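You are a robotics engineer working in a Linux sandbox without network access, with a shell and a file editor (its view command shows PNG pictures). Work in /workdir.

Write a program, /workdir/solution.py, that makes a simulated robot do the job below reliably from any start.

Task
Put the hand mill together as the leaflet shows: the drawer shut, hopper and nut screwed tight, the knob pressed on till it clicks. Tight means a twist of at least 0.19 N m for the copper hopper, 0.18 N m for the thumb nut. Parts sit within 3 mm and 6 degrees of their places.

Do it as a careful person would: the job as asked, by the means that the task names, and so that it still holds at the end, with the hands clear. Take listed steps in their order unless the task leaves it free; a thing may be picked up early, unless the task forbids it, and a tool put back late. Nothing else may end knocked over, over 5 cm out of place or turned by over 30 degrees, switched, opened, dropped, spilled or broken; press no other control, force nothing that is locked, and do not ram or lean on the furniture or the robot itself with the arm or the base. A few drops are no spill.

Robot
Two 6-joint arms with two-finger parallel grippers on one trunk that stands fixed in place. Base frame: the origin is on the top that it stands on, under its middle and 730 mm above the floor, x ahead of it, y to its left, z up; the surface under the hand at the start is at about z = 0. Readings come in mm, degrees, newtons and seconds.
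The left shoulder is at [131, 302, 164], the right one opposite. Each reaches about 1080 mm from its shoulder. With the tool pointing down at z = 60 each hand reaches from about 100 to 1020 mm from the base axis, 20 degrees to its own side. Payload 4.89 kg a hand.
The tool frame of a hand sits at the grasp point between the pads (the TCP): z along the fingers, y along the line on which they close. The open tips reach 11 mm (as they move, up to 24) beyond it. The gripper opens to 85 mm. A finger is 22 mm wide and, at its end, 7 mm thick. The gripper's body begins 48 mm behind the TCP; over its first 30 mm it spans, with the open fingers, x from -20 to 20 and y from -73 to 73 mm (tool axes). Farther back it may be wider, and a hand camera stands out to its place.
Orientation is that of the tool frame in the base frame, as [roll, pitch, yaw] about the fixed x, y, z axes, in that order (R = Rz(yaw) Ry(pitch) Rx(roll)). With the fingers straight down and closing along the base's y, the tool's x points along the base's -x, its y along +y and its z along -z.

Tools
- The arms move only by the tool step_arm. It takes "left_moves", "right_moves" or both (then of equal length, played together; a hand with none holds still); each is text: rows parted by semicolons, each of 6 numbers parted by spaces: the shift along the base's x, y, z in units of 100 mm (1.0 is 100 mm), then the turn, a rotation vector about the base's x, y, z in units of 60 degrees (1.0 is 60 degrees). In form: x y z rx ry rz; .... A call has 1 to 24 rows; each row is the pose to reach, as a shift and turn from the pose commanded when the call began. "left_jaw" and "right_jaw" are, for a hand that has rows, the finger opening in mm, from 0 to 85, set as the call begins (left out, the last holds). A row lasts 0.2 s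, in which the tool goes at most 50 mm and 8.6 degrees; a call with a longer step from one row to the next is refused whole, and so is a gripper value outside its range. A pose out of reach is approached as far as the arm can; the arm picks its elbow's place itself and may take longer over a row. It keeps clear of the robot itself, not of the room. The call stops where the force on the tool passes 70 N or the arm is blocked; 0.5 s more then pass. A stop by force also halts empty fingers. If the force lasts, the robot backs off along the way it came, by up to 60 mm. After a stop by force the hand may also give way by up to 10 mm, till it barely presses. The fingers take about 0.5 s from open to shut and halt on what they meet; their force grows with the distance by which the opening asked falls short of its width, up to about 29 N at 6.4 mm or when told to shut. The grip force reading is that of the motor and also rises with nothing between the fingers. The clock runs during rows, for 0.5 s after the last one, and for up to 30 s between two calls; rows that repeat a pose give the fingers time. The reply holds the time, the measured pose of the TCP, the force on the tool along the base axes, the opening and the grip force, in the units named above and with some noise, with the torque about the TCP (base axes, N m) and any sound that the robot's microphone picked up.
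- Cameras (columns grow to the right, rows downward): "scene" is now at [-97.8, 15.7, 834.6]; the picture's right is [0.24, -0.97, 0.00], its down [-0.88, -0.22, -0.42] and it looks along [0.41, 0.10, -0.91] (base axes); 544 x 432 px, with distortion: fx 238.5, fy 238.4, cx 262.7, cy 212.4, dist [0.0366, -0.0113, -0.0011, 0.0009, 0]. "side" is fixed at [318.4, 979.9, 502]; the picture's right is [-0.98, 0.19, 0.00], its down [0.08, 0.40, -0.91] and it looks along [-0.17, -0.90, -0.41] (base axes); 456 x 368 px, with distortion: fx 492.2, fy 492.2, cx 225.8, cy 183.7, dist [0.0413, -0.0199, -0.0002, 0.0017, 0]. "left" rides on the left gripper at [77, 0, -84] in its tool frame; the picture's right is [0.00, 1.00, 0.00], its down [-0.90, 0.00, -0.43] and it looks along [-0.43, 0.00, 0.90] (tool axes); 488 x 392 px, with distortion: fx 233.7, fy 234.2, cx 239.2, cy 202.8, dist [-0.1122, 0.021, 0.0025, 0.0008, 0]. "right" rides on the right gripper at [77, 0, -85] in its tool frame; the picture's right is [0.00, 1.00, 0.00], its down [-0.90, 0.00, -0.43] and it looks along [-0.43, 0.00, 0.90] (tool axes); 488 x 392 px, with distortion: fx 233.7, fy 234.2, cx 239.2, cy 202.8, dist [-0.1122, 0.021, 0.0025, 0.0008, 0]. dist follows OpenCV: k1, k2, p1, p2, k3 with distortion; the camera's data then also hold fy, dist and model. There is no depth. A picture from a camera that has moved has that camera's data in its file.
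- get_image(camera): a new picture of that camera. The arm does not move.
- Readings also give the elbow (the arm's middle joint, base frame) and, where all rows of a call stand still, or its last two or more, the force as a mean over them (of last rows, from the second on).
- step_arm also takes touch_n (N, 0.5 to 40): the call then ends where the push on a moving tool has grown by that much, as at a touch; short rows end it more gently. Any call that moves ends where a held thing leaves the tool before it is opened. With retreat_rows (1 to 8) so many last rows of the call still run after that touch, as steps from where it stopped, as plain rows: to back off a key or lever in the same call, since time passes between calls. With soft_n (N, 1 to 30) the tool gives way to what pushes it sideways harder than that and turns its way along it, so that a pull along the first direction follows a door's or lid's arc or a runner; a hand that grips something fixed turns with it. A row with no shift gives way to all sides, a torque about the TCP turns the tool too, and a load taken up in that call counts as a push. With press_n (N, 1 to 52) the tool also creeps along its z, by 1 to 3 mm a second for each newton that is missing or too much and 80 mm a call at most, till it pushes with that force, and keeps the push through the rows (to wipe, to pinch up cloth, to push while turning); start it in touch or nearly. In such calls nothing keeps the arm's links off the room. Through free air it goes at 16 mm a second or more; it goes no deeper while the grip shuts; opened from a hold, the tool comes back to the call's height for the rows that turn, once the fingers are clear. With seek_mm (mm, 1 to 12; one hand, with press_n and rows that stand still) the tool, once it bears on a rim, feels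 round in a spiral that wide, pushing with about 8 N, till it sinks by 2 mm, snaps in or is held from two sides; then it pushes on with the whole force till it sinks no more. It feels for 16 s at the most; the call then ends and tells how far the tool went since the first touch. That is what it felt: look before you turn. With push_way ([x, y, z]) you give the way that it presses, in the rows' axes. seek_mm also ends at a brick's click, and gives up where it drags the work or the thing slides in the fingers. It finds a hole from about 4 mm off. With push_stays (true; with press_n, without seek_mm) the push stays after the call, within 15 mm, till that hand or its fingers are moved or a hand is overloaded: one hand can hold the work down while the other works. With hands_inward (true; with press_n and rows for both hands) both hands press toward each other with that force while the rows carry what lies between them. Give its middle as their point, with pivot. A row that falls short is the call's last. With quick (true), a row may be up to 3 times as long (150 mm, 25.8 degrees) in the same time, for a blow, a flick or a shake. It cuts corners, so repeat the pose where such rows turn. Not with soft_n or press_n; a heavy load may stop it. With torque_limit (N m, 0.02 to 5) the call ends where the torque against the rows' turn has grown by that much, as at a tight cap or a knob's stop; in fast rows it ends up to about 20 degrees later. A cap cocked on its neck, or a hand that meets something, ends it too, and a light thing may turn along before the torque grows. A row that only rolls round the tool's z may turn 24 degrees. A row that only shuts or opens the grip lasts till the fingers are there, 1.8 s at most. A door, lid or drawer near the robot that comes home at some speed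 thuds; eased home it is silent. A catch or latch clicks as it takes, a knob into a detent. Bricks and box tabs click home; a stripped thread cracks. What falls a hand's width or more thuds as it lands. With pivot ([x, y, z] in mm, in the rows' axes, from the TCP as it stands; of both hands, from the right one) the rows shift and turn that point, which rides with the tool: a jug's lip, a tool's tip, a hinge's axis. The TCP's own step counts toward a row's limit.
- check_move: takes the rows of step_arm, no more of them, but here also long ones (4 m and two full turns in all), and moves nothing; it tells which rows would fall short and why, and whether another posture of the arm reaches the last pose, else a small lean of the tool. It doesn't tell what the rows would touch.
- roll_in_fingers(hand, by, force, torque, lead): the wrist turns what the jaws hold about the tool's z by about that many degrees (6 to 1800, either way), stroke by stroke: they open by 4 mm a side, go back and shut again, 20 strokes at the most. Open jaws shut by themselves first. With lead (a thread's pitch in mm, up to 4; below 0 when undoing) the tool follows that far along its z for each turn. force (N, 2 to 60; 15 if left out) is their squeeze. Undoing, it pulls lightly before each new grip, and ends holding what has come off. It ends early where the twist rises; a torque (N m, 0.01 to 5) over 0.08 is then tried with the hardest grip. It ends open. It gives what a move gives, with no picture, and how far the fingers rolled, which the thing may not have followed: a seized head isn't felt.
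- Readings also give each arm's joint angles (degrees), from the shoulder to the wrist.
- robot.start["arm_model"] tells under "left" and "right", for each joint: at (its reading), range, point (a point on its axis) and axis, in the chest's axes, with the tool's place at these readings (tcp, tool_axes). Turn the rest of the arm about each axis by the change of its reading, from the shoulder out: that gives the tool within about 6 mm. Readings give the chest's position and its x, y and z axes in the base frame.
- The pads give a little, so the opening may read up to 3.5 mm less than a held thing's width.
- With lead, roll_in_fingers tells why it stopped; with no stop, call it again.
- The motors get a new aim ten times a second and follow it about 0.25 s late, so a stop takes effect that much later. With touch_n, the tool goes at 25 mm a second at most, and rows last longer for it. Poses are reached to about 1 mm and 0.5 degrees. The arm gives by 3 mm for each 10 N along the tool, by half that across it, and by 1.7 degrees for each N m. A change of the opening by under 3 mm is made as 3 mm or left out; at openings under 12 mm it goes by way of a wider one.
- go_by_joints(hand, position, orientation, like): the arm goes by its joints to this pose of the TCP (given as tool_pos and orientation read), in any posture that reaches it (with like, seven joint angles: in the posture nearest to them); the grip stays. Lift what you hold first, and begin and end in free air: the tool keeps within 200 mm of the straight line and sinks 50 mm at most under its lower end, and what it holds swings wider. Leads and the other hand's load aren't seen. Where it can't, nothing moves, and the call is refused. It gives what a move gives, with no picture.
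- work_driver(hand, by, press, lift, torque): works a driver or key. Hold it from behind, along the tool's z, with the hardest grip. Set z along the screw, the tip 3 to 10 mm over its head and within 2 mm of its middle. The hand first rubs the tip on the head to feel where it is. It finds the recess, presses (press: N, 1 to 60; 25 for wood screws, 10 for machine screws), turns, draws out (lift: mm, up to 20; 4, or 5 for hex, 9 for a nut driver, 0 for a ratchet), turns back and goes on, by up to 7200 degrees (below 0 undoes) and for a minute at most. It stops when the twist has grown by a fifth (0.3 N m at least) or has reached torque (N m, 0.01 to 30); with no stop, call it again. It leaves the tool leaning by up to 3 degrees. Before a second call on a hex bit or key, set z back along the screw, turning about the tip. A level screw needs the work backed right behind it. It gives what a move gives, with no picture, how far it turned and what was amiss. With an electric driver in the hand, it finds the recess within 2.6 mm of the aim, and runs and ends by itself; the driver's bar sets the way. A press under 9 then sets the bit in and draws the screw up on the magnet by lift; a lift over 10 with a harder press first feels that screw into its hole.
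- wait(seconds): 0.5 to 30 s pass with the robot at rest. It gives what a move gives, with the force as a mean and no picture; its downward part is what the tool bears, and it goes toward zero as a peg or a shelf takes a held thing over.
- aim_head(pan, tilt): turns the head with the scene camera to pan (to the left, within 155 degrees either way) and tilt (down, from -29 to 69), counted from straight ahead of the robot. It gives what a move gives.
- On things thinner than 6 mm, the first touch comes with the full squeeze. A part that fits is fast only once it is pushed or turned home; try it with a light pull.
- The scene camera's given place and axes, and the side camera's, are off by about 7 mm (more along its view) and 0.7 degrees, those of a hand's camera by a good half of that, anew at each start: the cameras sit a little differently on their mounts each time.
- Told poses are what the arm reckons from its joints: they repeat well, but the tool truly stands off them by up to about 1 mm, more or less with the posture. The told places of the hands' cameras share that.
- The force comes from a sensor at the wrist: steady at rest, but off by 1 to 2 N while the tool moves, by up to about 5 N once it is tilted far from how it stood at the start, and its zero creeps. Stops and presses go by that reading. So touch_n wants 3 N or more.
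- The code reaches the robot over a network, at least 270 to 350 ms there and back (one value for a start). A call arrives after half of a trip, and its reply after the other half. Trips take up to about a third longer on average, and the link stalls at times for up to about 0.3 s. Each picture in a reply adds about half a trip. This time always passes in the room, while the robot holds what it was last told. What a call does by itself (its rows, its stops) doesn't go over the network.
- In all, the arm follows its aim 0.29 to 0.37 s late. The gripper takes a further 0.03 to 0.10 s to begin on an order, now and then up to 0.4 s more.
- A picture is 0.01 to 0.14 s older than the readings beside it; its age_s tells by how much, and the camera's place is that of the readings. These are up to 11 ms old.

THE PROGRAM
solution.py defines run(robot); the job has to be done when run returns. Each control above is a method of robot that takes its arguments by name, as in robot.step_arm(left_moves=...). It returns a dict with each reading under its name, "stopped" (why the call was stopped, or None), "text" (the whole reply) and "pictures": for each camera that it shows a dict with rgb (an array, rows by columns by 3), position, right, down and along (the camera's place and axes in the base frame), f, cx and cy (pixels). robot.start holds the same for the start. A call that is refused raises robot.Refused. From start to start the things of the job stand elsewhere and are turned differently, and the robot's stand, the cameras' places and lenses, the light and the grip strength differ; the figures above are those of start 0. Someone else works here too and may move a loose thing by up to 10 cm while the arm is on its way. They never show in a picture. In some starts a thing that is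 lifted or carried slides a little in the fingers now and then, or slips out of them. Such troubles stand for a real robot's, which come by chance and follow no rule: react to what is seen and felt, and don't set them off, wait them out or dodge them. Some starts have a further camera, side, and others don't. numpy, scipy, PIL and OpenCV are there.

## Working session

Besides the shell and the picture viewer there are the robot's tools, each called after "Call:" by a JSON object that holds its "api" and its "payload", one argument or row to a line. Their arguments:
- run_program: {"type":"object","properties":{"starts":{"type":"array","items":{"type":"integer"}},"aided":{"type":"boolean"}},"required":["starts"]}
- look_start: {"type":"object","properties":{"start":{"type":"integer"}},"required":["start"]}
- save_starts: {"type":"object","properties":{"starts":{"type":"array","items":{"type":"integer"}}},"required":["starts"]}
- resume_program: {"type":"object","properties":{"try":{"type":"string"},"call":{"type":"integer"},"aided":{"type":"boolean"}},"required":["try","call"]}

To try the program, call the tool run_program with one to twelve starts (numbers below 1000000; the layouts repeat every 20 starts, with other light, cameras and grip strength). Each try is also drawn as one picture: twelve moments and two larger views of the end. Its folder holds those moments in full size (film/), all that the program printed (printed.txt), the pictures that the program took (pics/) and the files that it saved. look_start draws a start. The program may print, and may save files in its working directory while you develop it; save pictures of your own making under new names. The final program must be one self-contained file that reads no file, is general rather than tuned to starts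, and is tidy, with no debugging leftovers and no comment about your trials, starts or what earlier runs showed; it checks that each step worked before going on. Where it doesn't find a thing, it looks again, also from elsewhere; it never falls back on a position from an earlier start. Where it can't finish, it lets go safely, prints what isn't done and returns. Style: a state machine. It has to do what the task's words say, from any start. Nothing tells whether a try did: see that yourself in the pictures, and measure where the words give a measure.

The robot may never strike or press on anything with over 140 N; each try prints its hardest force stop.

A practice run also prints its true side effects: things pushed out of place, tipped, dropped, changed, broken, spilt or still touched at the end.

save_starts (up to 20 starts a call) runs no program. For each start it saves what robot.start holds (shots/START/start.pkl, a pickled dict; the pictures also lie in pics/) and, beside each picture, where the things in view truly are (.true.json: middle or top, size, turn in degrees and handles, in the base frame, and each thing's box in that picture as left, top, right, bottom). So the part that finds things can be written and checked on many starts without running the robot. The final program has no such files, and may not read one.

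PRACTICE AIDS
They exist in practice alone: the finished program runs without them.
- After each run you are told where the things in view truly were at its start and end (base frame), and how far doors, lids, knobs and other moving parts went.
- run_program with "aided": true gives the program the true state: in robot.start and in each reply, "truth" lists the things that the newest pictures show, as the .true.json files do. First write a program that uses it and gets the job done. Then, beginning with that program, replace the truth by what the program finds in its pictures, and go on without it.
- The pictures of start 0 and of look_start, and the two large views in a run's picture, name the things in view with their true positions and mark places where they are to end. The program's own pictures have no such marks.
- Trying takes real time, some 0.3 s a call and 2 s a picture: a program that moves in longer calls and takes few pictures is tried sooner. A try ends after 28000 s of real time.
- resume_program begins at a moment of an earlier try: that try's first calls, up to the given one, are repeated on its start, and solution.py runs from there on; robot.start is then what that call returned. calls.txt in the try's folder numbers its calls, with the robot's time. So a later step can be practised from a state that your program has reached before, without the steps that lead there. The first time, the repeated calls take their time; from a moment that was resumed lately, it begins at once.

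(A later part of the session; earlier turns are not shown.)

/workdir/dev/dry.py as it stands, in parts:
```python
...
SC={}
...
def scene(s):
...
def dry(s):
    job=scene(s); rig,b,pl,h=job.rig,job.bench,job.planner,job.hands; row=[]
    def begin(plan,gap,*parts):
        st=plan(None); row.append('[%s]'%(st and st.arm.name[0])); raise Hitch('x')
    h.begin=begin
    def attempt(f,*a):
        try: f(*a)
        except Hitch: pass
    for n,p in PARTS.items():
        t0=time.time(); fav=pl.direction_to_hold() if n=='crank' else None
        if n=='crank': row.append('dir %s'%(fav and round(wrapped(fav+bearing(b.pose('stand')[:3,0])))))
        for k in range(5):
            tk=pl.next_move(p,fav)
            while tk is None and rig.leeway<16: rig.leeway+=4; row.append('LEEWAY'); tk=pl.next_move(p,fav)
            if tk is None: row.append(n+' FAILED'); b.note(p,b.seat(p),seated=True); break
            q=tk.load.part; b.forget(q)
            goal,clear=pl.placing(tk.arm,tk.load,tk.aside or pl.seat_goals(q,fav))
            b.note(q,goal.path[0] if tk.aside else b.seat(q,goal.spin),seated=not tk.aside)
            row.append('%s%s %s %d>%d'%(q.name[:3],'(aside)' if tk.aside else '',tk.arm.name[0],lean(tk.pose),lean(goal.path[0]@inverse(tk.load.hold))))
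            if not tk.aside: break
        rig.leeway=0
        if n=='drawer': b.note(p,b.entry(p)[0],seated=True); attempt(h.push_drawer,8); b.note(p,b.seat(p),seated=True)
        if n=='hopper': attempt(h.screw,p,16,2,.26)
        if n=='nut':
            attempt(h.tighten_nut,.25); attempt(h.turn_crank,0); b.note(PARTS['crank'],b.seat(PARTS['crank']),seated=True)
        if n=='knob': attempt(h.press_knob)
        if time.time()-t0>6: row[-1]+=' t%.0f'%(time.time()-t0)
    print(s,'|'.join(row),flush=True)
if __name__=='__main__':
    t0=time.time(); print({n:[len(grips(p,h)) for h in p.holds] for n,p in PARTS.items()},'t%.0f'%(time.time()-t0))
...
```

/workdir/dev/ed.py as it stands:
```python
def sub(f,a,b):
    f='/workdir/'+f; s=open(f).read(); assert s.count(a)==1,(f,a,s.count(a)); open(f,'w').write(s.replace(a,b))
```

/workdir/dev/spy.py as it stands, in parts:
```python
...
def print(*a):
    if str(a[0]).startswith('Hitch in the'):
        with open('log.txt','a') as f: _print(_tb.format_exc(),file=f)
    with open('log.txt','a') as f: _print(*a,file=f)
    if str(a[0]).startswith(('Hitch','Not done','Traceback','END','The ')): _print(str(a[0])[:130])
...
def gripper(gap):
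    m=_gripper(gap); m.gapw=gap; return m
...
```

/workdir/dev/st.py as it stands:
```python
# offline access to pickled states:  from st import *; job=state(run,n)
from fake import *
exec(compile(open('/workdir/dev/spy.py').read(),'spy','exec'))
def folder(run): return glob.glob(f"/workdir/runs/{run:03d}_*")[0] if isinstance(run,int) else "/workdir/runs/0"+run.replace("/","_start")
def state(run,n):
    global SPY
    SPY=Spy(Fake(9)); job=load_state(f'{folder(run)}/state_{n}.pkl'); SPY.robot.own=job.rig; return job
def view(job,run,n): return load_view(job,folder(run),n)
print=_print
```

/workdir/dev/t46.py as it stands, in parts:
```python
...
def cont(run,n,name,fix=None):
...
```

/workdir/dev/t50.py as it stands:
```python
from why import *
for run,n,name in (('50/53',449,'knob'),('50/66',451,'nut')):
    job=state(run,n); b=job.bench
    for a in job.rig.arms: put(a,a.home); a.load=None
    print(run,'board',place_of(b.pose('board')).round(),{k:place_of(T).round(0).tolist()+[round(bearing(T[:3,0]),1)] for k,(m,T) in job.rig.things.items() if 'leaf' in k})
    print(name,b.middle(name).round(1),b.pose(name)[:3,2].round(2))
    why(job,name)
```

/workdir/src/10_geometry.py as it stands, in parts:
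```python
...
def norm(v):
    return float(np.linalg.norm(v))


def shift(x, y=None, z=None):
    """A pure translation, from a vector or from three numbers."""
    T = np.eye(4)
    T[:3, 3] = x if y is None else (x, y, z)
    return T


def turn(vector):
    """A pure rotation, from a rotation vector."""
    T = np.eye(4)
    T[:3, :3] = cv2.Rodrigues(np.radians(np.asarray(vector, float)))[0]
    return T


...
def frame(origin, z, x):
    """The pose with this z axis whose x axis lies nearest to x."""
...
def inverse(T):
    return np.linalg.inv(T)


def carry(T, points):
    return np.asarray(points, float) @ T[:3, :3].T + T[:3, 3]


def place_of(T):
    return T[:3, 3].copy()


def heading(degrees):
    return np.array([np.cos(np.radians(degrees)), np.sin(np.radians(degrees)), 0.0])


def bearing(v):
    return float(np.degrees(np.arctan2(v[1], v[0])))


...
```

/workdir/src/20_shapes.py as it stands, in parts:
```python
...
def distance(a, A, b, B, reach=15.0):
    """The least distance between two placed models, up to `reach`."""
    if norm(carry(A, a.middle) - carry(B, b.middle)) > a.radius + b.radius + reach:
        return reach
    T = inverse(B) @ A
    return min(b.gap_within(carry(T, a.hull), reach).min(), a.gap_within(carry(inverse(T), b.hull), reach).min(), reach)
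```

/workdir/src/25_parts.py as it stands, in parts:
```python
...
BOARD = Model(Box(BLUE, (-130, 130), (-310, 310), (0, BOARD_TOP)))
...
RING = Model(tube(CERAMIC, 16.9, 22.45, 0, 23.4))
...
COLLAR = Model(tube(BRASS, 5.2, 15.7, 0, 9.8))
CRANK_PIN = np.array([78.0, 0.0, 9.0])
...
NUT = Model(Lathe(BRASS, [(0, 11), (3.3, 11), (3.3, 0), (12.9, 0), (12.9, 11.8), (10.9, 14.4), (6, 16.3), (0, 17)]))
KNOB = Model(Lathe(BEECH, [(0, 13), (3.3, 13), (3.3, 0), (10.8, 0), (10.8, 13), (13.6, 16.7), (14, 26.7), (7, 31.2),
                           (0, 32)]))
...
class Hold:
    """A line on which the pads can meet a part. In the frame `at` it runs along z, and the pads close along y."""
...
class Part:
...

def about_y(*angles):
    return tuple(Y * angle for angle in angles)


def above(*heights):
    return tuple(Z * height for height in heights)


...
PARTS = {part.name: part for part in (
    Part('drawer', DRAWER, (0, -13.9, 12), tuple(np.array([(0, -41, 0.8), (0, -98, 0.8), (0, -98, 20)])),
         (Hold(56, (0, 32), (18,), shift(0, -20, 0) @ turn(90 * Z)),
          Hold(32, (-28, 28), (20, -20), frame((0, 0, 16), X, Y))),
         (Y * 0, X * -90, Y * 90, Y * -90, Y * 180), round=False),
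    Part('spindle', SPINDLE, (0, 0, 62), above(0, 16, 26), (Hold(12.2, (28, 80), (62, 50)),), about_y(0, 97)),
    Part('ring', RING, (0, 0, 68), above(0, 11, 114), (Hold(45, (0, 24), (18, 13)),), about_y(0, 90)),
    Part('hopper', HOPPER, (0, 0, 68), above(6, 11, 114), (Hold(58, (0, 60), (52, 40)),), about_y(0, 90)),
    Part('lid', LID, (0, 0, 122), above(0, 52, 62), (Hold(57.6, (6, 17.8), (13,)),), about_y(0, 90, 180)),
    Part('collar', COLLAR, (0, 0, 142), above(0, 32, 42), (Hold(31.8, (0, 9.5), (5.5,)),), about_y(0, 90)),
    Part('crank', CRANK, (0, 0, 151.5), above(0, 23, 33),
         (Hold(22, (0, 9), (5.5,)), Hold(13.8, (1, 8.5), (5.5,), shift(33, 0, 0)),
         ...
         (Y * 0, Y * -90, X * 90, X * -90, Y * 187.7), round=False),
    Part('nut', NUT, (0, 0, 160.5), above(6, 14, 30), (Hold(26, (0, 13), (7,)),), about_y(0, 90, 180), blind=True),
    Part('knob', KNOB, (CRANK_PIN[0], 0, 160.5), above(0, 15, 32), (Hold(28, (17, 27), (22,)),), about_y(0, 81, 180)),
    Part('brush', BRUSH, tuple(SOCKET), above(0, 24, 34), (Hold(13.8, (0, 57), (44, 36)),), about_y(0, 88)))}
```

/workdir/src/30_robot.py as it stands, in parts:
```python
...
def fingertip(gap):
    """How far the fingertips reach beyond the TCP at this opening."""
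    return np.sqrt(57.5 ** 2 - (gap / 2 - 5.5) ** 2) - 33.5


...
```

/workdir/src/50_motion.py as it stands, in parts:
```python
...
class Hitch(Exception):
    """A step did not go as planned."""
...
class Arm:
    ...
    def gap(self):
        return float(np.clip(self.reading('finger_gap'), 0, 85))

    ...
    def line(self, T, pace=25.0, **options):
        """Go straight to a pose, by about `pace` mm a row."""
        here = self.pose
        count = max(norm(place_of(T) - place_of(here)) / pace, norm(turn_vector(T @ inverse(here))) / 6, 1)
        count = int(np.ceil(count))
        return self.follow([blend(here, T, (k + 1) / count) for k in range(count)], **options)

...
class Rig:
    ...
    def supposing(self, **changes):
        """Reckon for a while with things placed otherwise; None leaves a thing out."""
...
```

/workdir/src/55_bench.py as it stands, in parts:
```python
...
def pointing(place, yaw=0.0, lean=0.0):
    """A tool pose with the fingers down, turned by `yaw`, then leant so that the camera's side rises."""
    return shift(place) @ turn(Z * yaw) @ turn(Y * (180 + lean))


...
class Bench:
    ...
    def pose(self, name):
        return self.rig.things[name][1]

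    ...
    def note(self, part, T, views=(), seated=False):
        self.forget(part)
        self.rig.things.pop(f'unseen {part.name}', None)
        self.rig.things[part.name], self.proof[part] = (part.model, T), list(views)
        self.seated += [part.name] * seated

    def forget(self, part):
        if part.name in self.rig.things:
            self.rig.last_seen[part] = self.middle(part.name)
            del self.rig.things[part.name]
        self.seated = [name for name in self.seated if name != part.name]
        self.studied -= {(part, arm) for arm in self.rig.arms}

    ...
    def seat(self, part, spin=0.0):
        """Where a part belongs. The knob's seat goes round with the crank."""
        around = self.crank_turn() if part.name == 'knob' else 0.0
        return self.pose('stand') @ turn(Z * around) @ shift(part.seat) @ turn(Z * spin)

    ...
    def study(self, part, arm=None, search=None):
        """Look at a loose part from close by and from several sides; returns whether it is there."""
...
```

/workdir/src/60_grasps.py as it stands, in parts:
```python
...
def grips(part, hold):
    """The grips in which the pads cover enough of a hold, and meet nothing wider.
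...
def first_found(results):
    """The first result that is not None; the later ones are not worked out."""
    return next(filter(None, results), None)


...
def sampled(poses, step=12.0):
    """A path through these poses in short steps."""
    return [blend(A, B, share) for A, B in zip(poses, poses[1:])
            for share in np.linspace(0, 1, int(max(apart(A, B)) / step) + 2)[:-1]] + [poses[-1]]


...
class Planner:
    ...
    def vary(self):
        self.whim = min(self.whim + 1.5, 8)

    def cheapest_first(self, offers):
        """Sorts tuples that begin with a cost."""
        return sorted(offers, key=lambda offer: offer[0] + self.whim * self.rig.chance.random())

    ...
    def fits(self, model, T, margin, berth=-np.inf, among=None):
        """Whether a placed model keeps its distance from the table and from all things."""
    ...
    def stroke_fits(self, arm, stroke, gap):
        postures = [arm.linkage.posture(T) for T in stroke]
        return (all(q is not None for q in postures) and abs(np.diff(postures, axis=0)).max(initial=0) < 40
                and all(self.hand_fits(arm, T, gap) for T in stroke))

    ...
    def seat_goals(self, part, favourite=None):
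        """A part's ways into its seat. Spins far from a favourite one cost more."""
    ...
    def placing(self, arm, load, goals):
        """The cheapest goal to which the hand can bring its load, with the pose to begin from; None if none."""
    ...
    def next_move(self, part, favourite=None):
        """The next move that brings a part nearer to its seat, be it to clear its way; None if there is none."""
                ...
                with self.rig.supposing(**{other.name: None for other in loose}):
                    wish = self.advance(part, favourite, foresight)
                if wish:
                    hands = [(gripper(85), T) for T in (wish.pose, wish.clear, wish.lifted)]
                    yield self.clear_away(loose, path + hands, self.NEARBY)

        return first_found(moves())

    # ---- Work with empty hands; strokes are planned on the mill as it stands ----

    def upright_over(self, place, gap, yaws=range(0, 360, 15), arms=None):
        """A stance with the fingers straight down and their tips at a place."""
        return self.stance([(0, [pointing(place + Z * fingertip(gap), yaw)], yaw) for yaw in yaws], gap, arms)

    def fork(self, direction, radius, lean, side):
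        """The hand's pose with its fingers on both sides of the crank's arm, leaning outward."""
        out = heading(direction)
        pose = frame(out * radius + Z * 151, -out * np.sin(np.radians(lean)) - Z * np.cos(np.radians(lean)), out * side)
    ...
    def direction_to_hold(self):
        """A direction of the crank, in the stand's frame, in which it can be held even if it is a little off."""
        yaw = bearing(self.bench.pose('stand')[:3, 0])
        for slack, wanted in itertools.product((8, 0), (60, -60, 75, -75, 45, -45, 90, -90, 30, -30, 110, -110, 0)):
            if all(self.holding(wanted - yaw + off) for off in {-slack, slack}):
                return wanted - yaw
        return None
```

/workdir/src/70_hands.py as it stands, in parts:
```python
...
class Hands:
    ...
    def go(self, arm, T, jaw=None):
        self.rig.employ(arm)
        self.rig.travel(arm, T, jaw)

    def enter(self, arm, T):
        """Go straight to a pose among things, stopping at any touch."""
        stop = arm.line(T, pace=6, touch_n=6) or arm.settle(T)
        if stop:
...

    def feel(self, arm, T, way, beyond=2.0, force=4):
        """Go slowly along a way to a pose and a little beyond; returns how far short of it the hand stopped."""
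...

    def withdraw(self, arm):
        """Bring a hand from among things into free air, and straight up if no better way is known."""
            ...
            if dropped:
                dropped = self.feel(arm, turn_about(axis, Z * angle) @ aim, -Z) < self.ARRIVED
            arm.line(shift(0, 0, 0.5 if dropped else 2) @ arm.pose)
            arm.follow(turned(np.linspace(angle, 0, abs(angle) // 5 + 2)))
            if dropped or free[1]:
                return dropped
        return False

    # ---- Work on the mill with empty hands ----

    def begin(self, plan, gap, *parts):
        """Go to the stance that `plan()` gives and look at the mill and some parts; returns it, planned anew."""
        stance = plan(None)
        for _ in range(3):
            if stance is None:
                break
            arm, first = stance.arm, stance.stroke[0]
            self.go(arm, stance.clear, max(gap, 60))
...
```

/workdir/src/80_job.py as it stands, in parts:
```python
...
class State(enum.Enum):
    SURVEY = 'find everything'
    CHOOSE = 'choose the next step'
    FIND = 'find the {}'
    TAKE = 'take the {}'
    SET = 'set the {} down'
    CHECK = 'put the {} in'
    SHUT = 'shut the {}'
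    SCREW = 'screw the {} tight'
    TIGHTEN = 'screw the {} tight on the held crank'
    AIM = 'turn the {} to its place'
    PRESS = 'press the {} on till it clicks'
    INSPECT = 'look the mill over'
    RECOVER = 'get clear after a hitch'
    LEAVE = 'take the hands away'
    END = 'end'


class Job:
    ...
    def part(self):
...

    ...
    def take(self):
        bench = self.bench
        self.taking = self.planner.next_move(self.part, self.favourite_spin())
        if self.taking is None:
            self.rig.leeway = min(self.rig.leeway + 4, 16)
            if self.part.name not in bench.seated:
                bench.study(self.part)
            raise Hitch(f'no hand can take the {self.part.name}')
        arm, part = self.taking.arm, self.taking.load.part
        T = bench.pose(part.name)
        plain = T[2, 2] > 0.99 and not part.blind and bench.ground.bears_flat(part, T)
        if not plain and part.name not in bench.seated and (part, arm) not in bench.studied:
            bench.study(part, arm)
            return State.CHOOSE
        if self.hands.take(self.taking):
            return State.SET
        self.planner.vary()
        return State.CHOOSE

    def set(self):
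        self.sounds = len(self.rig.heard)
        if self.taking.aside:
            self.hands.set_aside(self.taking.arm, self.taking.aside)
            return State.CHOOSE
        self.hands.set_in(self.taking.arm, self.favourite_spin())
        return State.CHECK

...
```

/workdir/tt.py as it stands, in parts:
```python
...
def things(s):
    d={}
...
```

View /workdir/runs/050_start53/film.png

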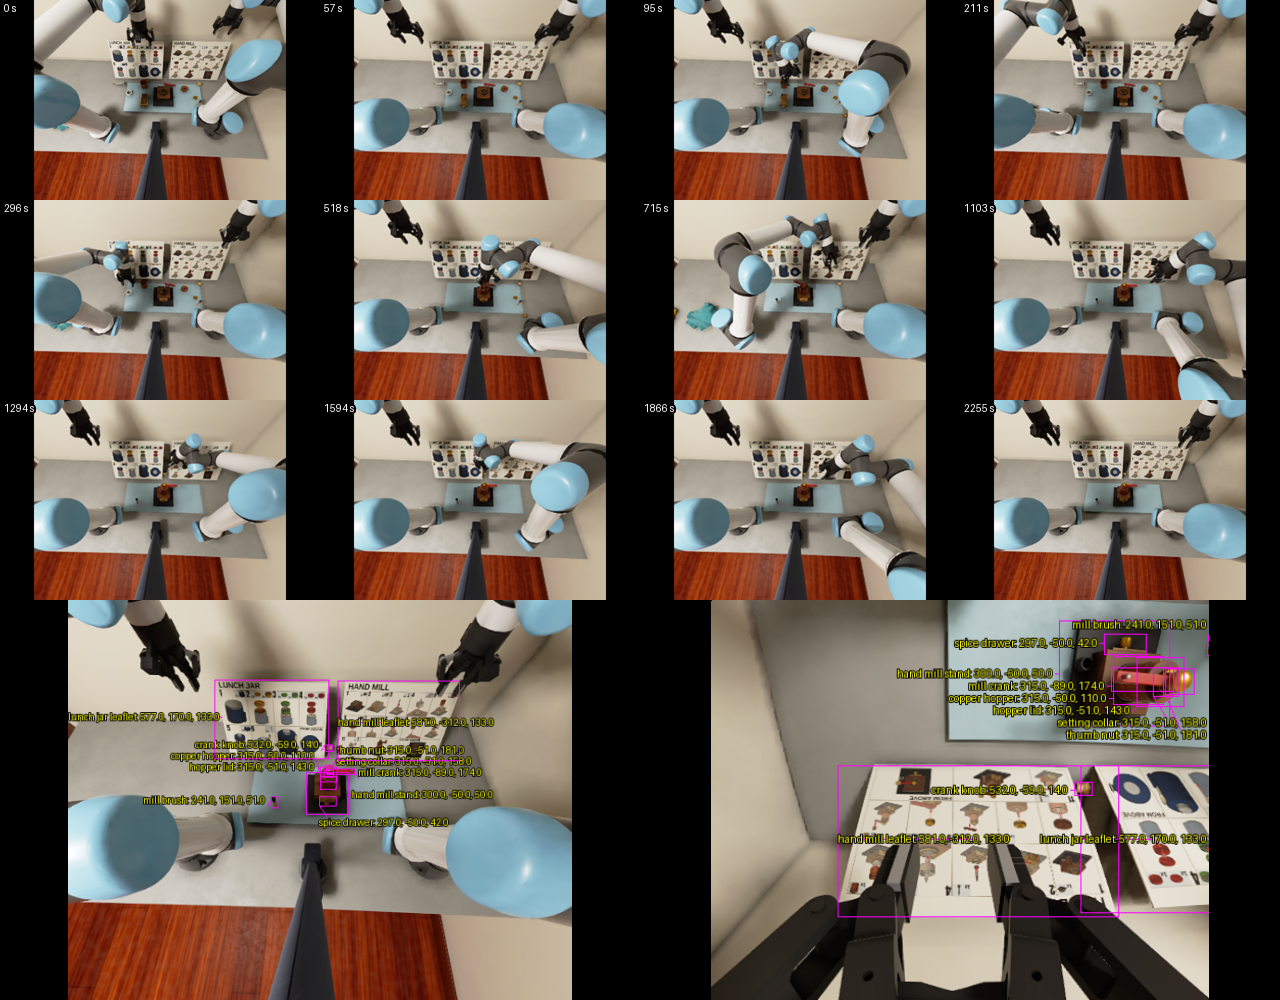

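View /workdir/runs/050_start66/film.png

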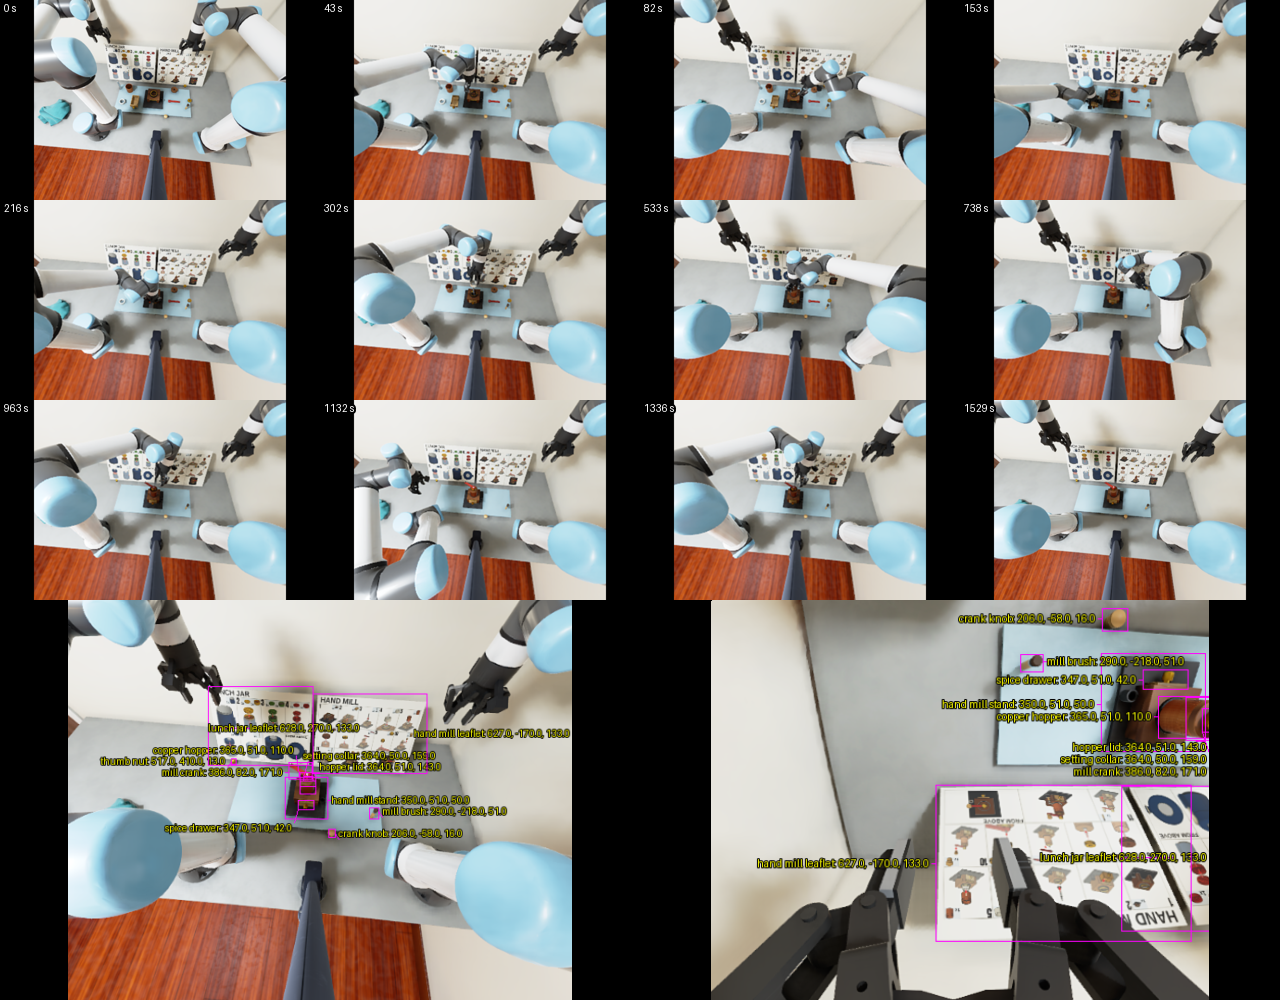

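```bash
cd /workdir; cp -r src /tmp/src_before_nudge
cd dev; cat > /tmp/e.py <<'E'
from ed import sub
sub('src/25_parts.py','''def about_y(*angles):''','''def by_faces(model, inner, outer):
    """The hold by both end faces of a round part that lies on its side, between these radii."""
    length = model.high[2]
    return Hold(length, (inner, outer), ((inner + outer) / 2,), frame(Z * length / 2, X, Y))


def about_y(*angles):''')
sub('src/25_parts.py','''    Part('ring', RING, (0, 0, 68), above(0, 11, 114), (Hold(45, (0, 24), (18, 13)),), about_y(0, 90)),''',
'''    Part('ring', RING, (0, 0, 68), above(0, 11, 114),
         (Hold(45, (0, 24), (18, 13)), by_faces(RING, 17, 22)), about_y(0, 90)),''')
sub('src/25_parts.py','''    Part('collar', COLLAR, (0, 0, 142), above(0, 32, 42), (Hold(31.8, (0, 9.5), (5.5,)),), about_y(0, 90)),''',
'''    Part('collar', COLLAR, (0, 0, 142), above(0, 32, 42),
         (Hold(31.8, (0, 9.5), (5.5,)), by_faces(COLLAR, 5, 15)), about_y(0, 90)),''')
sub('src/25_parts.py','''    Part('nut', NUT, (0, 0, 160.5), above(6, 14, 30), (Hold(26, (0, 13), (7,)),), about_y(0, 90, 180), blind=True),
    Part('knob', KNOB, (CRANK_PIN[0], 0, 160.5), above(0, 15, 32), (Hold(28, (17, 27), (22,)),), about_y(0, 81, 180)),''',
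'''    Part('nut', NUT, (0, 0, 160.5), above(6, 14, 30),
         (Hold(26, (0, 13), (7,)), by_faces(NUT, -4, 4)), about_y(0, 90, 180), blind=True),
    Part('knob', KNOB, (CRANK_PIN[0], 0, 160.5), above(0, 15, 32),
         (Hold(28, (17, 27), (22,)), by_faces(KNOB, -4, 4)), about_y(0, 81, 180)),''')
E
python3 - < /tmp/e.py; cd ..; ./go; cd dev; export OMP_NUM_THREADS=1 OPENBLAS_NUM_THREADS=1; python3 t50.py; cat > /tmp/a.py <<'E'
from t46 import *
print({n:[len(grips(p,h)) for h in p.holds] for n,p in PARTS.items()})
cont('50/53',449,'knob'); cont('50/66',451,'nut')
E
python3 - < /tmp/a.py; cat load.py | head -20
```

```text
50/53 board [301. -50.  -0.] {'leaflet -1': [483.0, -310.0, -0.0, -0.9], 'leaflet 1': [480.0, 169.0, 0.0, 0.2]}
knob [532.9 -59.4  13.3] [0.01 0.99 0.16]
knob [532.74 -74.8   10.82] tilt 81
  left {'table': 902, 'noik': 35, 'hand:leaflet -1': 546, 'hand:leaflet 1': 54, 'hand:board': 19} []
  right {'table': 928, 'hand:leaflet -1': 555, 'hand:leaflet 1': 54, 'hand:board': 19} []
50/66 board [350.  51.  -0.] {'leaflet -1': [529.0, -169.0, -0.0, -0.2], 'leaflet 1': [528.0, 271.0, -0.0, 0.4]}
nut [516.5 411.2  13.3] [ 0.39 -0.92 -0.  ]
nut [513.32 418.72  13.22] tilt 90
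  left {'table': 403, 'hand:leaflet 1': 301, 'noik': 826, 'wayout': 6, 'ok': 9} []
  right {'noik': 887, 'table': 313, 'hand:leaflet 1': 303, 'room': 27, 'wayout': 6, 'hand:board': 9} [(-9, 55, 62, 52), (-9, 55, 62, 52), (-9, 55, 62, 52), (-11, 64, 84, 42)]
{'drawer': [356, 948], 'spindle': [632], 'ring': [751, 400], 'hopper': [759], 'lid': [395], 'collar': [400, 400], 'crank': [696, 602, 36, 1392], 'nut': [400, 400], 'knob': [400, 400], 'brush': [717]}
50/53 449 FAILED t7
50/66 451 nut(aside [430. 311.]) l 22>10 t14|nut l -30>60 t0
import glob,sys,pickle,time,json
sys.path.insert(0,'/workdir/dev')
from mont import mont
for _f in sorted(glob.glob('/workdir/src/*.py')):
    exec(compile(open(_f).read(),_f,'exec'))
np.set_printoptions(precision=2,suppress=True,linewidth=160)
def overlay(view,items,c=None,rad=None,size=480,flip=True,blockers=()):
    img=np.uint8(np.clip(view.rgb[...,::-1],0,255))
    if c is None: c=carry(items[0][1],items[0][0].middle)
    if rad is None: rad=items[0][0].radius*1.15
    uv=view.project(np.array(c,float)); r=rad*view.focal[0]/norm(c-view.eye); s=size/(2*r)
    sg=-1 if flip else 1
    M=np.array([[sg*s,0,size/2-sg*s*uv[0]],[0,sg*s,size/2-sg*s*uv[1]]])
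    out=cv2.warpAffine(img,M,(size,size),flags=cv2.INTER_CUBIC)
    for m,T in items:
        t=Trace(view,m,T,blockers)
        for p,w in zip(view.project(carry(T,t.points))@M[:,:2].T+M[:,2],t.weight):
            cv2.circle(out,tuple(np.int32(np.round(p*8))),9,(0,255,0) if w>0.9 else (255,255,0) if w>0.4 else (255,0,255),-1,cv2.LINE_AA,3)
    return out
def true_pose(t,model):
```

```bash
cd /workdir/dev; cat > /tmp/e.py <<'E'
from ed import sub
sub('src/60_grasps.py','''    # ---- Work with empty hands; strokes are planned on the mill as it stands ----
''','''    def nudging(self, part):
        """A stance to work a part toward more room with closed fingers, pushed from behind or dragged by its top."""
        model, P, self.near = part.model, self.bench.pose(part.name), {part.name}
        hull, middle, others = carry(P, model.hull), self.bench.middle(part.name), self.bench.others(part.name)
        top, offers = hull[hull[:, 2] > hull[:, 2].max() - 1].mean(0), []

        def stance(way, length):
            behind = middle - way * ((middle - hull) @ way).max()
            places = (behind - 14 * way, 0), (behind - 24 * way, 1), (top - 2 * Z, 4)
            starts = [(cost + lean / 15, pointing(place + 12 * Z, yaw, lean) @ shift(0, 0, -fingertip(0)))
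                      for (place, cost), yaw, lean in itertools.product(places, range(0, 360, 30), (0, 25, 45))]
            return self.stance([(cost, sampled([T, shift(-12 * Z) @ T, shift(way * length - 12 * Z) @ T], 13), None)
                                for cost, T in starts if distance(gripper(0), T, model, P, reach=3) > 2], 0)

        with self.rig.supposing(**{part.name: None}):
            for way in map(heading, range(0, 360, 30)):
                length = max(itertools.takewhile(lambda by: self.fits(model, shift(way * by + 2 * Z) @ P, -0.5),
                                                 range(6, 61, 6)), default=0)
                room = [min(thing.gap(carry(inverse(T), place + np.outer((0, 40), Z))).min() for thing, T in others
                            if thing is not BOARD) for place in (middle, middle + way * length)]
                offers += [((room[0] - room[1]) / 4, way, length)] * int(room[1] > room[0] + 3)
            return first_found(stance(way, length) for _, way, length in self.cheapest_first(offers))

    # ---- Work with empty hands; strokes are planned on the mill as it stands ----
''')
E
python3 - < /tmp/e.py; export OMP_NUM_THREADS=1 OPENBLAS_NUM_THREADS=1; cat > /tmp/a.py <<'E'
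from t46 import *
for run,n,name in (('50/53',449,'knob'),('50/66',451,'nut')):
    job=state(run,n); b=job.bench; job.planner.whim=0
    for a in job.rig.arms: put(a,a.home); a.load=None
    t0=time.time(); st=job.planner.nudging(PARTS[name])
    print(run,b.middle(name),time.time()-t0)
    if st: print(st.arm.name,lean(st.stroke[0]),bearing(st.stroke[0][:3,0]),[carry(T,Z*fingertip(0)).round() for T in st.stroke])
E
python3 - < /tmp/a.py
```

```text
50/53 [532.87 -59.4   13.3 ] 0.05130267143249512
50/66 [516.51 411.22  13.26] 0.27677249908447266
left 0 -150.0 [array([515., 413.,  36.]), array([515., 413.,  24.]), array([503., 413.,  24.]), array([491., 413.,  24.]), array([479., 413.,  24.]), array([467., 413.,  24.]), array([455., 413.,  24.])]
```

```bash
cd /workdir/dev; python3 - <<'E'
import re
s=open('/workdir/src/60_grasps.py').read()
a=s.index('    def nudging('); b=s.index('    # ---- Work with empty hands')
s=s[:a]+'''    def nudging(self, part):
        """A stance to work a part toward more room with closed fingers, pushed from behind or dragged by its top."""
        model, P, self.near = part.model, self.bench.pose(part.name), {part.name}
        hull, middle = carry(P, model.hull), self.bench.middle(part.name)
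        top, offers = hull[hull[:, 2] > hull[:, 2].max() - 1].mean(0), []

        def worth(place):
            room = min(thing.gap(carry(inverse(T), [place + 50 * Z]))[0] for thing, T in self.rig.things.values())
            return min(room, 50) - norm(place - self.bench.middle('board')) / 15

        def stance(way, length):
            behind = middle - way * ((middle - hull) @ way).max()
            places = (behind - 14 * way, 0), (behind - 24 * way, 1), (top - 2 * Z, 4)
            starts = [(cost + lean / 15, pointing(place + 12 * Z, yaw, lean) @ shift(0, 0, -fingertip(0)))
                      for (place, cost), yaw, lean in itertools.product(places, range(0, 360, 30), (0, 25, 45))]
            return self.stance([(cost, sampled([T, shift(-12 * Z) @ T, shift(way * length - 12 * Z) @ T], 13), None)
                                for cost, T in starts if distance(gripper(0), T, model, P, reach=3) > 2], 0)

        with self.rig.supposing(**{part.name: None}):
            for way in map(heading, range(0, 360, 30)):
                free = itertools.takewhile(lambda by: self.fits(model, shift(way * by + 2 * Z) @ P, -0.5), range(6, 61, 6))
                length = max(free, default=0)
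                if (gain := worth(middle + way * length) - worth(middle)) > 1:
                    offers.append((-gain / 4, way, length))
            return first_found(stance(way, length) for _, way, length in self.cheapest_first(offers))

'''+s[b:]
open('/workdir/src/60_grasps.py','w').write(s)
E
export OMP_NUM_THREADS=1 OPENBLAS_NUM_THREADS=1;python3 - < /tmp/a.py
```

```text
50/53 [532.87 -59.4   13.3 ] 1.884453535079956
50/66 [516.51 411.22  13.26] 0.2712230682373047
left 0 180.0 [array([515., 413.,  36.]), array([515., 413.,  24.]), array([509., 403.,  24.]), array([503., 392.,  24.]), array([497., 382.,  24.]), array([491., 372.,  24.])]
```

```bash
cd /workdir/dev; export OMP_NUM_THREADS=1 OPENBLAS_NUM_THREADS=1; cat > /tmp/b.py <<'E'
from t46 import *
import collections
job=state('50/53',449); b=job.bench; pl=job.planner; pl.whim=0; rig=job.rig
for a in job.rig.arms: put(a,a.home); a.load=None
def stance(choices,gap,arms=None):
    C=collections.Counter()
    for cost,stroke,_ in choices:
        H=gripper(0)
        bad=[n for n in rig.things for T in stroke if not pl.fits(H,T,1.2,2.5,among=[n])]
        if bad: C[bad[0]]+=1; continue
        for arm in rig.arms:
            C[arm.name+(' ok' if pl.stroke_fits(arm,stroke,0) else ' no')]+=1
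    print(len(choices),place_of(choices[0][1][-1]).round(),dict(C))
pl.stance=stance
pl.nudging(PARTS['knob'])
for k,(m,T) in rig.things.items():
    if 'leaf' in k: print(k,carry(T,[(0,-210,0),(0,210,0)]))
E
python3 - < /tmp/b.py; ls ../runs/050_start53/pics | tail -5
```

```text
108 [501. -59.  37.] {'leaflet -1': 76, 'leaflet 1': 28, 'stand': 4}
105 [519. -68.  37.] {'leaflet -1': 76, 'leaflet 1': 28, 'stand': 1}
103 [536. -53.  37.] {'leaflet -1': 64, 'leaflet 1': 39}
103 [529. -53.  37.] {'leaflet -1': 62, 'leaflet 1': 41}
leaflet -1 [[ 480.11 -520.31   -0.  ]
 [ 486.85 -100.36    0.  ]]
leaflet 1 [[480.34 -40.58  -0.  ]
 [478.72 379.42   0.  ]]
846_right.png
848_right.json
848_right.png
850_right.json
850_right.png
```

```bash
cd /workdir/dev; python3 - <<'E'
import re
s=open('/workdir/src/60_grasps.py').read()
a=s.index('        def stance(way, length):'); b=s.index('    # ---- Work with empty hands')
s=s[:a]+'''        def stance(way, length):
            behind, strokes = middle - way * ((middle - hull) @ way).max(), []
            places = (0, behind - 14 * way), (1, behind - 24 * way), (4, top - 2 * Z)
            for (cost, place), aside, lean, roll in itertools.product(places, (0, -9, 9), (0, 20, 35, 50), range(4)):
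                T = pointing(place + aside * np.cross(Z, way), bearing(-way), -lean) @ turn(Z * 90 * roll)
                stroke = [shift(offset) @ T @ shift(0, 0, -fingertip(0)) for offset in (12 * Z, 0 * Z, length * way)]
                if distance(gripper(0), stroke[0], model, P, reach=3) > 2:
                    strokes.append((cost + abs(aside) / 3 + lean / 15, sampled(stroke, 13), length * way))
            return self.stance(strokes, 0)

        with self.rig.supposing(**{part.name: None}):
            for way in map(heading, range(0, 360, 30)):
                length = max(itertools.takewhile(lambda by: self.fits(model, shift(way * by + 2 * Z) @ P, -0.5),
                                                 range(6, 61, 6)), default=0)
                if (gain := worth(middle + way * length) - worth(middle)) > 1:
                    offers.append((-gain / 4, way, length))
            return first_found(stance(way, length) for _, way, length in self.cheapest_first(offers))

'''+s[b:]
open('/workdir/src/60_grasps.py','w').write(s)
E
cat > /tmp/c.py <<'E'
from t46 import *
T=pointing((0,0,0),bearing(X),20); print('way -x: z axis',T[:3,2]); T=pointing((0,0,0),bearing(X),-20); print(T[:3,2])
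E
export OMP_NUM_THREADS=1 OPENBLAS_NUM_THREADS=1; python3 - < /tmp/c.py
```

```text
way -x: z axis [-0.34  0.   -0.94]
[ 0.34  0.   -0.94]
```

```bash
cd /workdir/dev; export OMP_NUM_THREADS=1 OPENBLAS_NUM_THREADS=1; python3 - < /tmp/b.py;  python3 - < /tmp/a.py
```

```text
134 [501. -59.  37.] {'leaflet -1': 56, 'leaflet 1': 42, 'stand': 25, 'left ok': 1, 'right no': 7, 'left no': 6, 'board': 4}
134 [519. -68.  37.] {'leaflet -1': 110, 'board': 4, 'leaflet 1': 15, 'stand': 3, 'left no': 2, 'right no': 2}
132 [536. -53.  37.] {'leaflet 1': 13, 'leaflet -1': 119}
132 [529. -53.  37.] {'leaflet -1': 129, 'leaflet 1': 3}
leaflet -1 [[ 480.11 -520.31   -0.  ]
 [ 486.85 -100.36    0.  ]]
leaflet 1 [[480.34 -40.58  -0.  ]
 [478.72 379.42   0.  ]]
50/53 [532.87 -59.4   13.3 ] 0.5628952980041504
left -20 90.00000000000001 [array([561., -68.,  25.]), array([561., -68.,  13.]), array([549., -68.,  13.]), array([537., -68.,  13.]), array([525., -68.,  13.]), array([513., -68.,  13.]), array([501., -68.,  13.])]
50/66 [516.51 411.22  13.26] 0.29788804054260254
left 0 149.99999999999997 [array([515., 413.,  36.]), array([515., 413.,  24.]), array([509., 403.,  24.]), array([503., 392.,  24.]), array([497., 382.,  24.]), array([491., 372.,  24.])]
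```

```bash
cd /workdir/dev; cat > /tmp/e.py <<'E'
from ed import sub
sub('src/70_hands.py','''    # ---- Work on the mill with empty hands ----
''','''    def nudge(self, part):
        """Lower closed fingers behind or onto a part that no grip reaches, and move them level from there."""
        stance = self.planner.nudging(part)
        if stance is None:
            raise Hitch(f'no hand gets to the {part.name}')
        arm, start, down = stance.arm, *stance.stroke[:2]
        self.go(arm, stance.clear, 0)
        self.enter(arm, start)
        self.bench.forget(part)
        self.feel(arm, down, -Z, beyond=0)
        arm.line(shift(stance.choice) @ arm.pose, pace=4, touch_n=10)
        self.withdraw(arm)

    # ---- Work on the mill with empty hands ----
''')
sub('src/80_job.py','''    SET = 'set the {} down'
''','''    NUDGE = 'nudge the {} into reach'
    SET = 'set the {} down'
''')
sub('src/80_job.py','''            if self.part.name not in bench.seated:
                bench.study(self.part)
            raise''','''            if self.part.name not in bench.seated and bench.study(self.part) and self.rig.leeway > 4:
                return State.NUDGE
            raise''')
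sub('src/80_job.py','''    def set(self):
''','''    def nudge(self):
        self.hands.nudge(self.part)
        return State.FIND

    def set(self):
''')
E
python3 - < /tmp/e.py
cat > drop.py <<'E'
# a part dropped at random, rolled till it meets something: can the planner get it to its seat?
from dry import *
def trial(seed):
    rng=np.random.default_rng(seed); keys=list(SC); job=scene(keys[rng.integers(len(keys))]); rig,b,pl=job.rig,job.bench,job.planner
    names=list(PARTS); name=names[rng.integers(len(names))]; p=PARTS[name]
    for n in names[:names.index(name)]: b.note(PARTS[n],b.seat(PARTS[n],0 if n!='crank' or name!='nut' else 90),seated=True)
    b.forget(p); rest=p.rests[rng.integers(len(p.rests))] if rng.random()<.4 else p.rests[1]
    R=turn(Z*rng.uniform(0,360))@turn(rest)
    def at(xy):
        T=shift(xy[0],xy[1],0)@R@shift(-p.model.middle); T=shift(0,0,-carry(T,p.model.hull)[:,2].min())@T
        loc=carry(inverse(b.pose('board')),carry(T,p.model.middle))
        return shift(0,0,12*(abs(loc[0])<130 and abs(loc[1])<310))@T
    free=lambda T: all(distance(p.model,shift(0,0,1)@T,*o,reach=3)>0 for o in rig.things.values())
    while True:
        xy=place_of(b.pose('board'))[:2]+rng.normal(size=2)*(90,150)
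        if free(at(xy)) and 40<xy[0]<place_of(b.pose('board'))[0]+200 and abs(xy[1])<520: break
    way=heading(rng.uniform(0,360))[:2]; z=None
    for k in range(int(rng.uniform(0,250))):
        T=at(xy+way)
        if not free(T) and T[2,3]>=at(xy)[2,3]-1 and free(at(xy)) or T[2,3]>at(xy)[2,3]+1: break
        if xy[0]<0 or abs(xy[1])>540: break
        xy=xy+way
    for k in range(60):
        if not free(at(xy)): xy=xy+way
    b.note(p,at(xy)); row=['%d %s rest %s at %s rel %s'%(seed,name,rest.round(),xy.round(),carry(inverse(b.pose('board')),b.middle(name))[:2].round())]
    fav=pl.direction_to_hold() if name=='crank' else None; t0=time.time()
    for k in range(9):
        tk=pl.next_move(p,fav)
        if tk is None:
            rig.leeway=min(rig.leeway+4,16); row.append('none')
            if rig.leeway>4:
                st=pl.nudging(p)
                if st: b.note(p,shift(st.choice)@b.pose(name)); row.append('NUDGE %s'%st.choice[:2].round())
            pl.vary(); continue
        q=tk.load.part; b.forget(q)
        goal,clear=pl.placing(tk.arm,tk.load,tk.aside or pl.seat_goals(q,fav))
        b.note(q,goal.path[0] if tk.aside else b.seat(q,goal.spin),seated=not tk.aside)
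        row.append('%s%s %s %d'%(q.name[:3],'(aside)' if tk.aside else '',tk.arm.name[0],lean(tk.pose)))
        if not tk.aside: break
    else: row.append('FAILED')
    print('|'.join(row),'t%.0f'%(time.time()-t0),flush=True)
if __name__=='__main__':
    for s in range(int(sys.argv[1]),int(sys.argv[2])): trial(s)
E
export OMP_NUM_THREADS=1 OPENBLAS_NUM_THREADS=1; (timeout 560 python3 drop.py 0 150 > /tmp/d0.txt 2>&1 &  timeout 560 python3 drop.py 1000 1150 > /tmp/d1.txt 2>&1; wait); wc -l /tmp/d0.txt /tmp/d1.txt; grep -h "none\|Error" /tmp/d0.txt /tmp/d1.txt
```

```text
  17 /tmp/d0.txt
  62 /tmp/d1.txt
  79 total
1031 crank rest [ -0. -90.  -0.] at [ 67. 311.] rel [-234.  259.]|none|cra(aside) l 40|cra(aside) l 20|cra(aside) l -10|cra(aside) l -10|cra(aside) l 0|cra(aside) l 0|cra(aside) l 0|cra(aside) l 10|FAILED t113
1059 lid rest [  0. 180.   0.] at [ 400. -288.] rel [ 101. -189.]|none|none|NUDGE [-30.  52.]|none|NUDGE [-15.  26.]|none|none|none|none|none|none|FAILED t5
```

```bash
cat /tmp/d0.txt /tmp/d1.txt | cut -c1-170
```

```text
0 crank rest [ -0. -90.  -0.] at [244. 180.] rel [-107.   79.]|cra(aside) l 0|cra(aside) l 0|cra(aside) l 0|cra(aside) l 0|cra(aside) l 0|cra(aside) l 0|cra(aside) l 0|cr
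1 collar rest [ 0. 90.  0.] at [ -0. 259.] rel [-254.  200.]|col(aside) l 60|col l -40 t4
2 ring rest [0. 0. 0.] at [296. 379.] rel [-55. 278.]|rin l 20 t3
3 drawer rest [0. 0. 0.] at [222. 201.] rel [-130.   99.]|dra l 0 t1
4 brush rest [ 0. 88.  0.] at [267. -16.] rel [ -79. -109.]|bru(aside) r 15|bru l -28 t14
5 knob rest [ 0. 81.  0.] at [307. 227.] rel [-47. 237.]|kno l -25 t1
6 collar rest [ 0. 90.  0.] at [ 98. -40.] rel [-150.  -97.]|col(aside) r 0|col l -40 t2
7 crank rest [ -0. -90.  -0.] at [300.  -9.] rel [ 50. -59.]|cra(aside) r 0|cra(aside) r 0|cra(aside) r 0|cra(aside) r 0|cra(aside) r 0|cra(aside) r 0|cra(aside) r 0|cra(
8 hopper rest [ 0. 90.  0.] at [ 317. -256.] rel [ -19. -347.]|hop r -30 t2
9 knob rest [0. 0. 0.] at [515. -92.] rel [ 164. -142.]|kno r 0 t1
10 brush rest [ 0. 88.  0.] at [141. 198.] rel [-160.  248.]|bru(aside) l 12|bru l -48 t10
11 spindle rest [ 0. 97.  0.] at [113. 208.] rel [-184.  104.]|spi l -37 t1
12 ring rest [ 0. 90.  0.] at [436. 409.] rel [ 85. 409.]|rin l -30 t2
13 knob rest [ 0. 81.  0.] at [450. 198.] rel [150. 148.]|kno(aside) l 1|kno l -25 t8
14 knob rest [0. 0. 0.] at [325.  40.] rel [-24.  90.]|kno l 0 t0
15 crank rest [ -0. -90.  -0.] at [ 419. -181.] rel [ 169. -231.]|cra(aside) r 0|cra(aside) r 0|cra(aside) r 0|cra(aside) r 0|cra(aside) r 0|cra(aside) r 0|cra(aside) r 0
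16 collar rest [ 0. 90.  0.] at [517. 234.] rel [166. 283.]|col(aside) l -45|col l -40 t4
1000 collar rest [ 0. 90.  0.] at [ 239. -154.] rel [-110. -107.]|col r -40 t1
1001 crank rest [90.  0.  0.] at [243. 401.] rel [-58. 350.]|cra(aside) l 60|cra(aside) l 30|cra(aside) l -10|cra(aside) l 10|cra(aside) l 10|cra(aside) l 0|cra(aside) l 
1002 hopper rest [ 0. 90.  0.] at [255. 201.] rel [-95. 200.]|hop(aside) l 0|hop l -42 t5
1003 spindle rest [0. 0. 0.] at [259. 355.] rel [-88. 348.]|spi l 0 t1
1004 drawer rest [0. 0. 0.] at [352. 221.] rel [ -4. 131.]|dra l 0 t1
1005 drawer rest [-90.  -0.  -0.] at [275. 201.] rel [ 23. 148.]|kno(aside) l 0|dra(aside) l 0|dra(aside) l -60|dra l 10 t24
1006 hopper rest [ 0. 90.  0.] at [427. 200.] rel [125. 193.]|hop l -40 t0
1007 drawer rest [-90.  -0.  -0.] at [302. 219.] rel [ 52. 269.]|dra(aside) l -50|dra l 0 t1
1008 spindle rest [ 0. 97.  0.] at [ 191. -207.] rel [ -58. -157.]|spi(aside) r 17|spi r 47 t11
1009 drawer rest [-90.  -0.  -0.] at [458. 452.] rel [ 93. 367.]|dra(aside) l 0|dra l -60 t1
1010 drawer rest [-90.  -0.  -0.] at [247.  63.] rel [-101.   71.]|lid(aside) r 0|cra(aside) r 0|dra l -60 t1
1011 ring rest [ 0. 90.  0.] at [288. 298.] rel [-59. 291.]|rin l -30 t5
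1012 hopper rest [ 0. 90.  0.] at [ 119. -322.] rel [-214. -421.]|hop r -40 t0
1013 nut rest [  0. 180.   0.] at [255. 116.] rel [-94. 167.]|nut(aside) l 60|nut l -30 t2
1014 lid rest [ 0. 90.  0.] at [159. 111.] rel [-192.  110.]|lid l -42 t0
1015 hopper rest [ 0. 90.  0.] at [ 128. -187.] rel [-223. -139.]|hop(aside) r -15|hop l -40 t4
1016 ring rest [ 0. 90.  0.] at [  68. -290.] rel [-231. -190.]|rin r -30 t4
1017 brush rest [ 0. 88.  0.] at [255. 156.] rel [-40. 179.]|bru l -28 t1
1018 collar rest [ 0. 90.  0.] at [199. -45.] rel [-100.  -97.]|col(aside) l 0|col l -40 t5
1019 ring rest [0. 0. 0.] at [191. 111.] rel [-59. 161.]|rin l 20 t3
1020 collar rest [0. 0. 0.] at [117. 230.] rel [-234.  129.]|col l 10 t0
1021 hopper rest [ 0. 90.  0.] at [ 110. -102.] rel [-239.  -51.]|hop r -42 t0
1022 drawer rest [-90.  -0.  -0.] at [141. 103.] rel [-159.   51.]|dra l 60 t0
1023 hopper rest [ 0. 90.  0.] at [211. -12.] rel [ -89. -112.]|hop l -40 t0
1024 hopper rest [0. 0. 0.] at [278. 232.] rel [-73. 281.]|hop l 0 t0
1025 knob rest [ 0. 81.  0.] at [362. -18.] rel [  16. -108.]|kno r -25 t1
1026 spindle rest [ 0. 97.  0.] at [ 235. -232.] rel [ -64. -133.]|spi(aside) r 3|spi l -37 t1
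1027 drawer rest [-90.  -0.  -0.] at [477. 206.] rel [127. 205.]|dra(aside) l -60|dra l 0 t2
1028 knob rest [  0. 180.   0.] at [213. 323.] rel [-137.  322.]|kno(aside) l -40|kno l -25 t3
1029 knob rest [ 0. 81.  0.] at [ 300. -287.] rel [ -51. -238.]|kno r -31 t0
1030 ring rest [ 0. 90.  0.] at [ 38. 168.] rel [-212.  217.]|rin l -30 t3
1031 crank rest [ -0. -90.  -0.] at [ 67. 311.] rel [-234.  259.]|none|cra(aside) l 40|cra(aside) l 20|cra(aside) l -10|cra(aside) l -10|cra(aside) l 0|cra(aside) l 0|cra
1032 knob rest [0. 0. 0.] at [514. 198.] rel [163. 149.]|kno l 0 t0
1033 knob rest [ 0. 81.  0.] at [ 464. -256.] rel [ 114. -256.]|kno r 34 t0
1034 brush rest [ 0. 88.  0.] at [ 384. -108.] rel [  34. -109.]|bru r -28 t1
1035 hopper rest [0. 0. 0.] at [357. 222.] rel [  8. 269.]|hop l 0 t0
1036 ring rest [ 0. 90.  0.] at [374. 145.] rel [124. 195.]|rin(aside) l 15|rin l -30 t17
1037 hopper rest [ 0. 90.  0.] at [260. 159.] rel [-91. 110.]|hop l -33 t1
1038 hopper rest [0. 0. 0.] at [220. 161.] rel [-32. 107.]|hop l 0 t0
1039 knob rest [ 0. 81.  0.] at [ 398. -283.] rel [ 110. -291.]|kno r -25 t0
1040 knob rest [ 0. 81.  0.] at [ 375. -351.] rel [  34. -357.]|kno r -31 t0
1041 brush rest [ 0. 88.  0.] at [294. 393.] rel [ -7. 342.]|bru l -28 t0
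1042 hopper rest [0. 0. 0.] at [147. 189.] rel [-207.   91.]|hop l 0 t0
1043 spindle rest [0. 0. 0.] at [262. 318.] rel [-96. 326.]|spi l 0 t0
1044 drawer rest [-90.  -0.  -0.] at [332. -10.] rel [  32. -110.]|dra l 50 t0
1045 knob rest [ 0. 81.  0.] at [ 492. -228.] rel [ 155. -210.]|kno r -41 t1
1046 drawer rest [-90.  -0.  -0.] at [191. -68.] rel [-158.  -18.]|dra r -60 t0
1047 collar rest [ 0. 90.  0.] at [257. 205.] rel [-40. 103.]|col(aside) l 0|col l 40 t6
1048 nut rest [  0. 180.   0.] at [313. 257.] rel [-44. 165.]|nut(aside) l 60|nut l -33 t1
1049 ring rest [ 0. 90.  0.] at [ 50. 157.] rel [-200.  106.]|rin l 33 t6
1050 lid rest [0. 0. 0.] at [  26. -103.] rel [-224.  -53.]|lid r 0 t0
1051 nut rest [0. 0. 0.] at [ -0. -95.] rel [-250.  -45.]|nut r 10 t25
1052 ring rest [ 0. 90.  0.] at [ 92. -21.] rel [-207.   78.]|rin(aside) r 60|rin l -33 t9
1053 knob rest [ 0. 81.  0.] at [218. 109.] rel [-127.  102.]|kno l -31 t0
1054 drawer rest [-90.  -0.  -0.] at [234.  98.] rel [-111.   91.]|dra l -60 t0
1055 nut rest [ 0. 90.  0.] at [245. 493.] rel [-13. 439.]|nut(aside) l -15|nut l -33 t2
1056 brush rest [0. 0. 0.] at [105.  10.] rel [-241.   13.]|bru l 30 t4
1057 hopper rest [ 0. 90.  0.] at [ 240. -125.] rel [-110. -226.]|hop r -40 t0
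1058 drawer rest [0. 0. 0.] at [205. 108.] rel [-90. 131.]|dra l 0 t0
1059 lid rest [  0. 180.   0.] at [ 400. -288.] rel [ 101. -189.]|none|none|NUDGE [-30.  52.]|none|NUDGE [-15.  26.]|none|none|none|none|none|none|FAILED t5
1060 brush rest [ 0. 88.  0.] at [  -0. -149.] rel [-250. -100.]|bru r -28 t0
1061 crank rest [ -0. -90.  -0.] at [  56. -230.] rel [-239. -207.]|cra(aside) r 20|cra(aside) l 0|cra(aside) l 0|cra(aside) l 0|cra(aside) l 0|cra(aside) l 0|cra(aside) 
```

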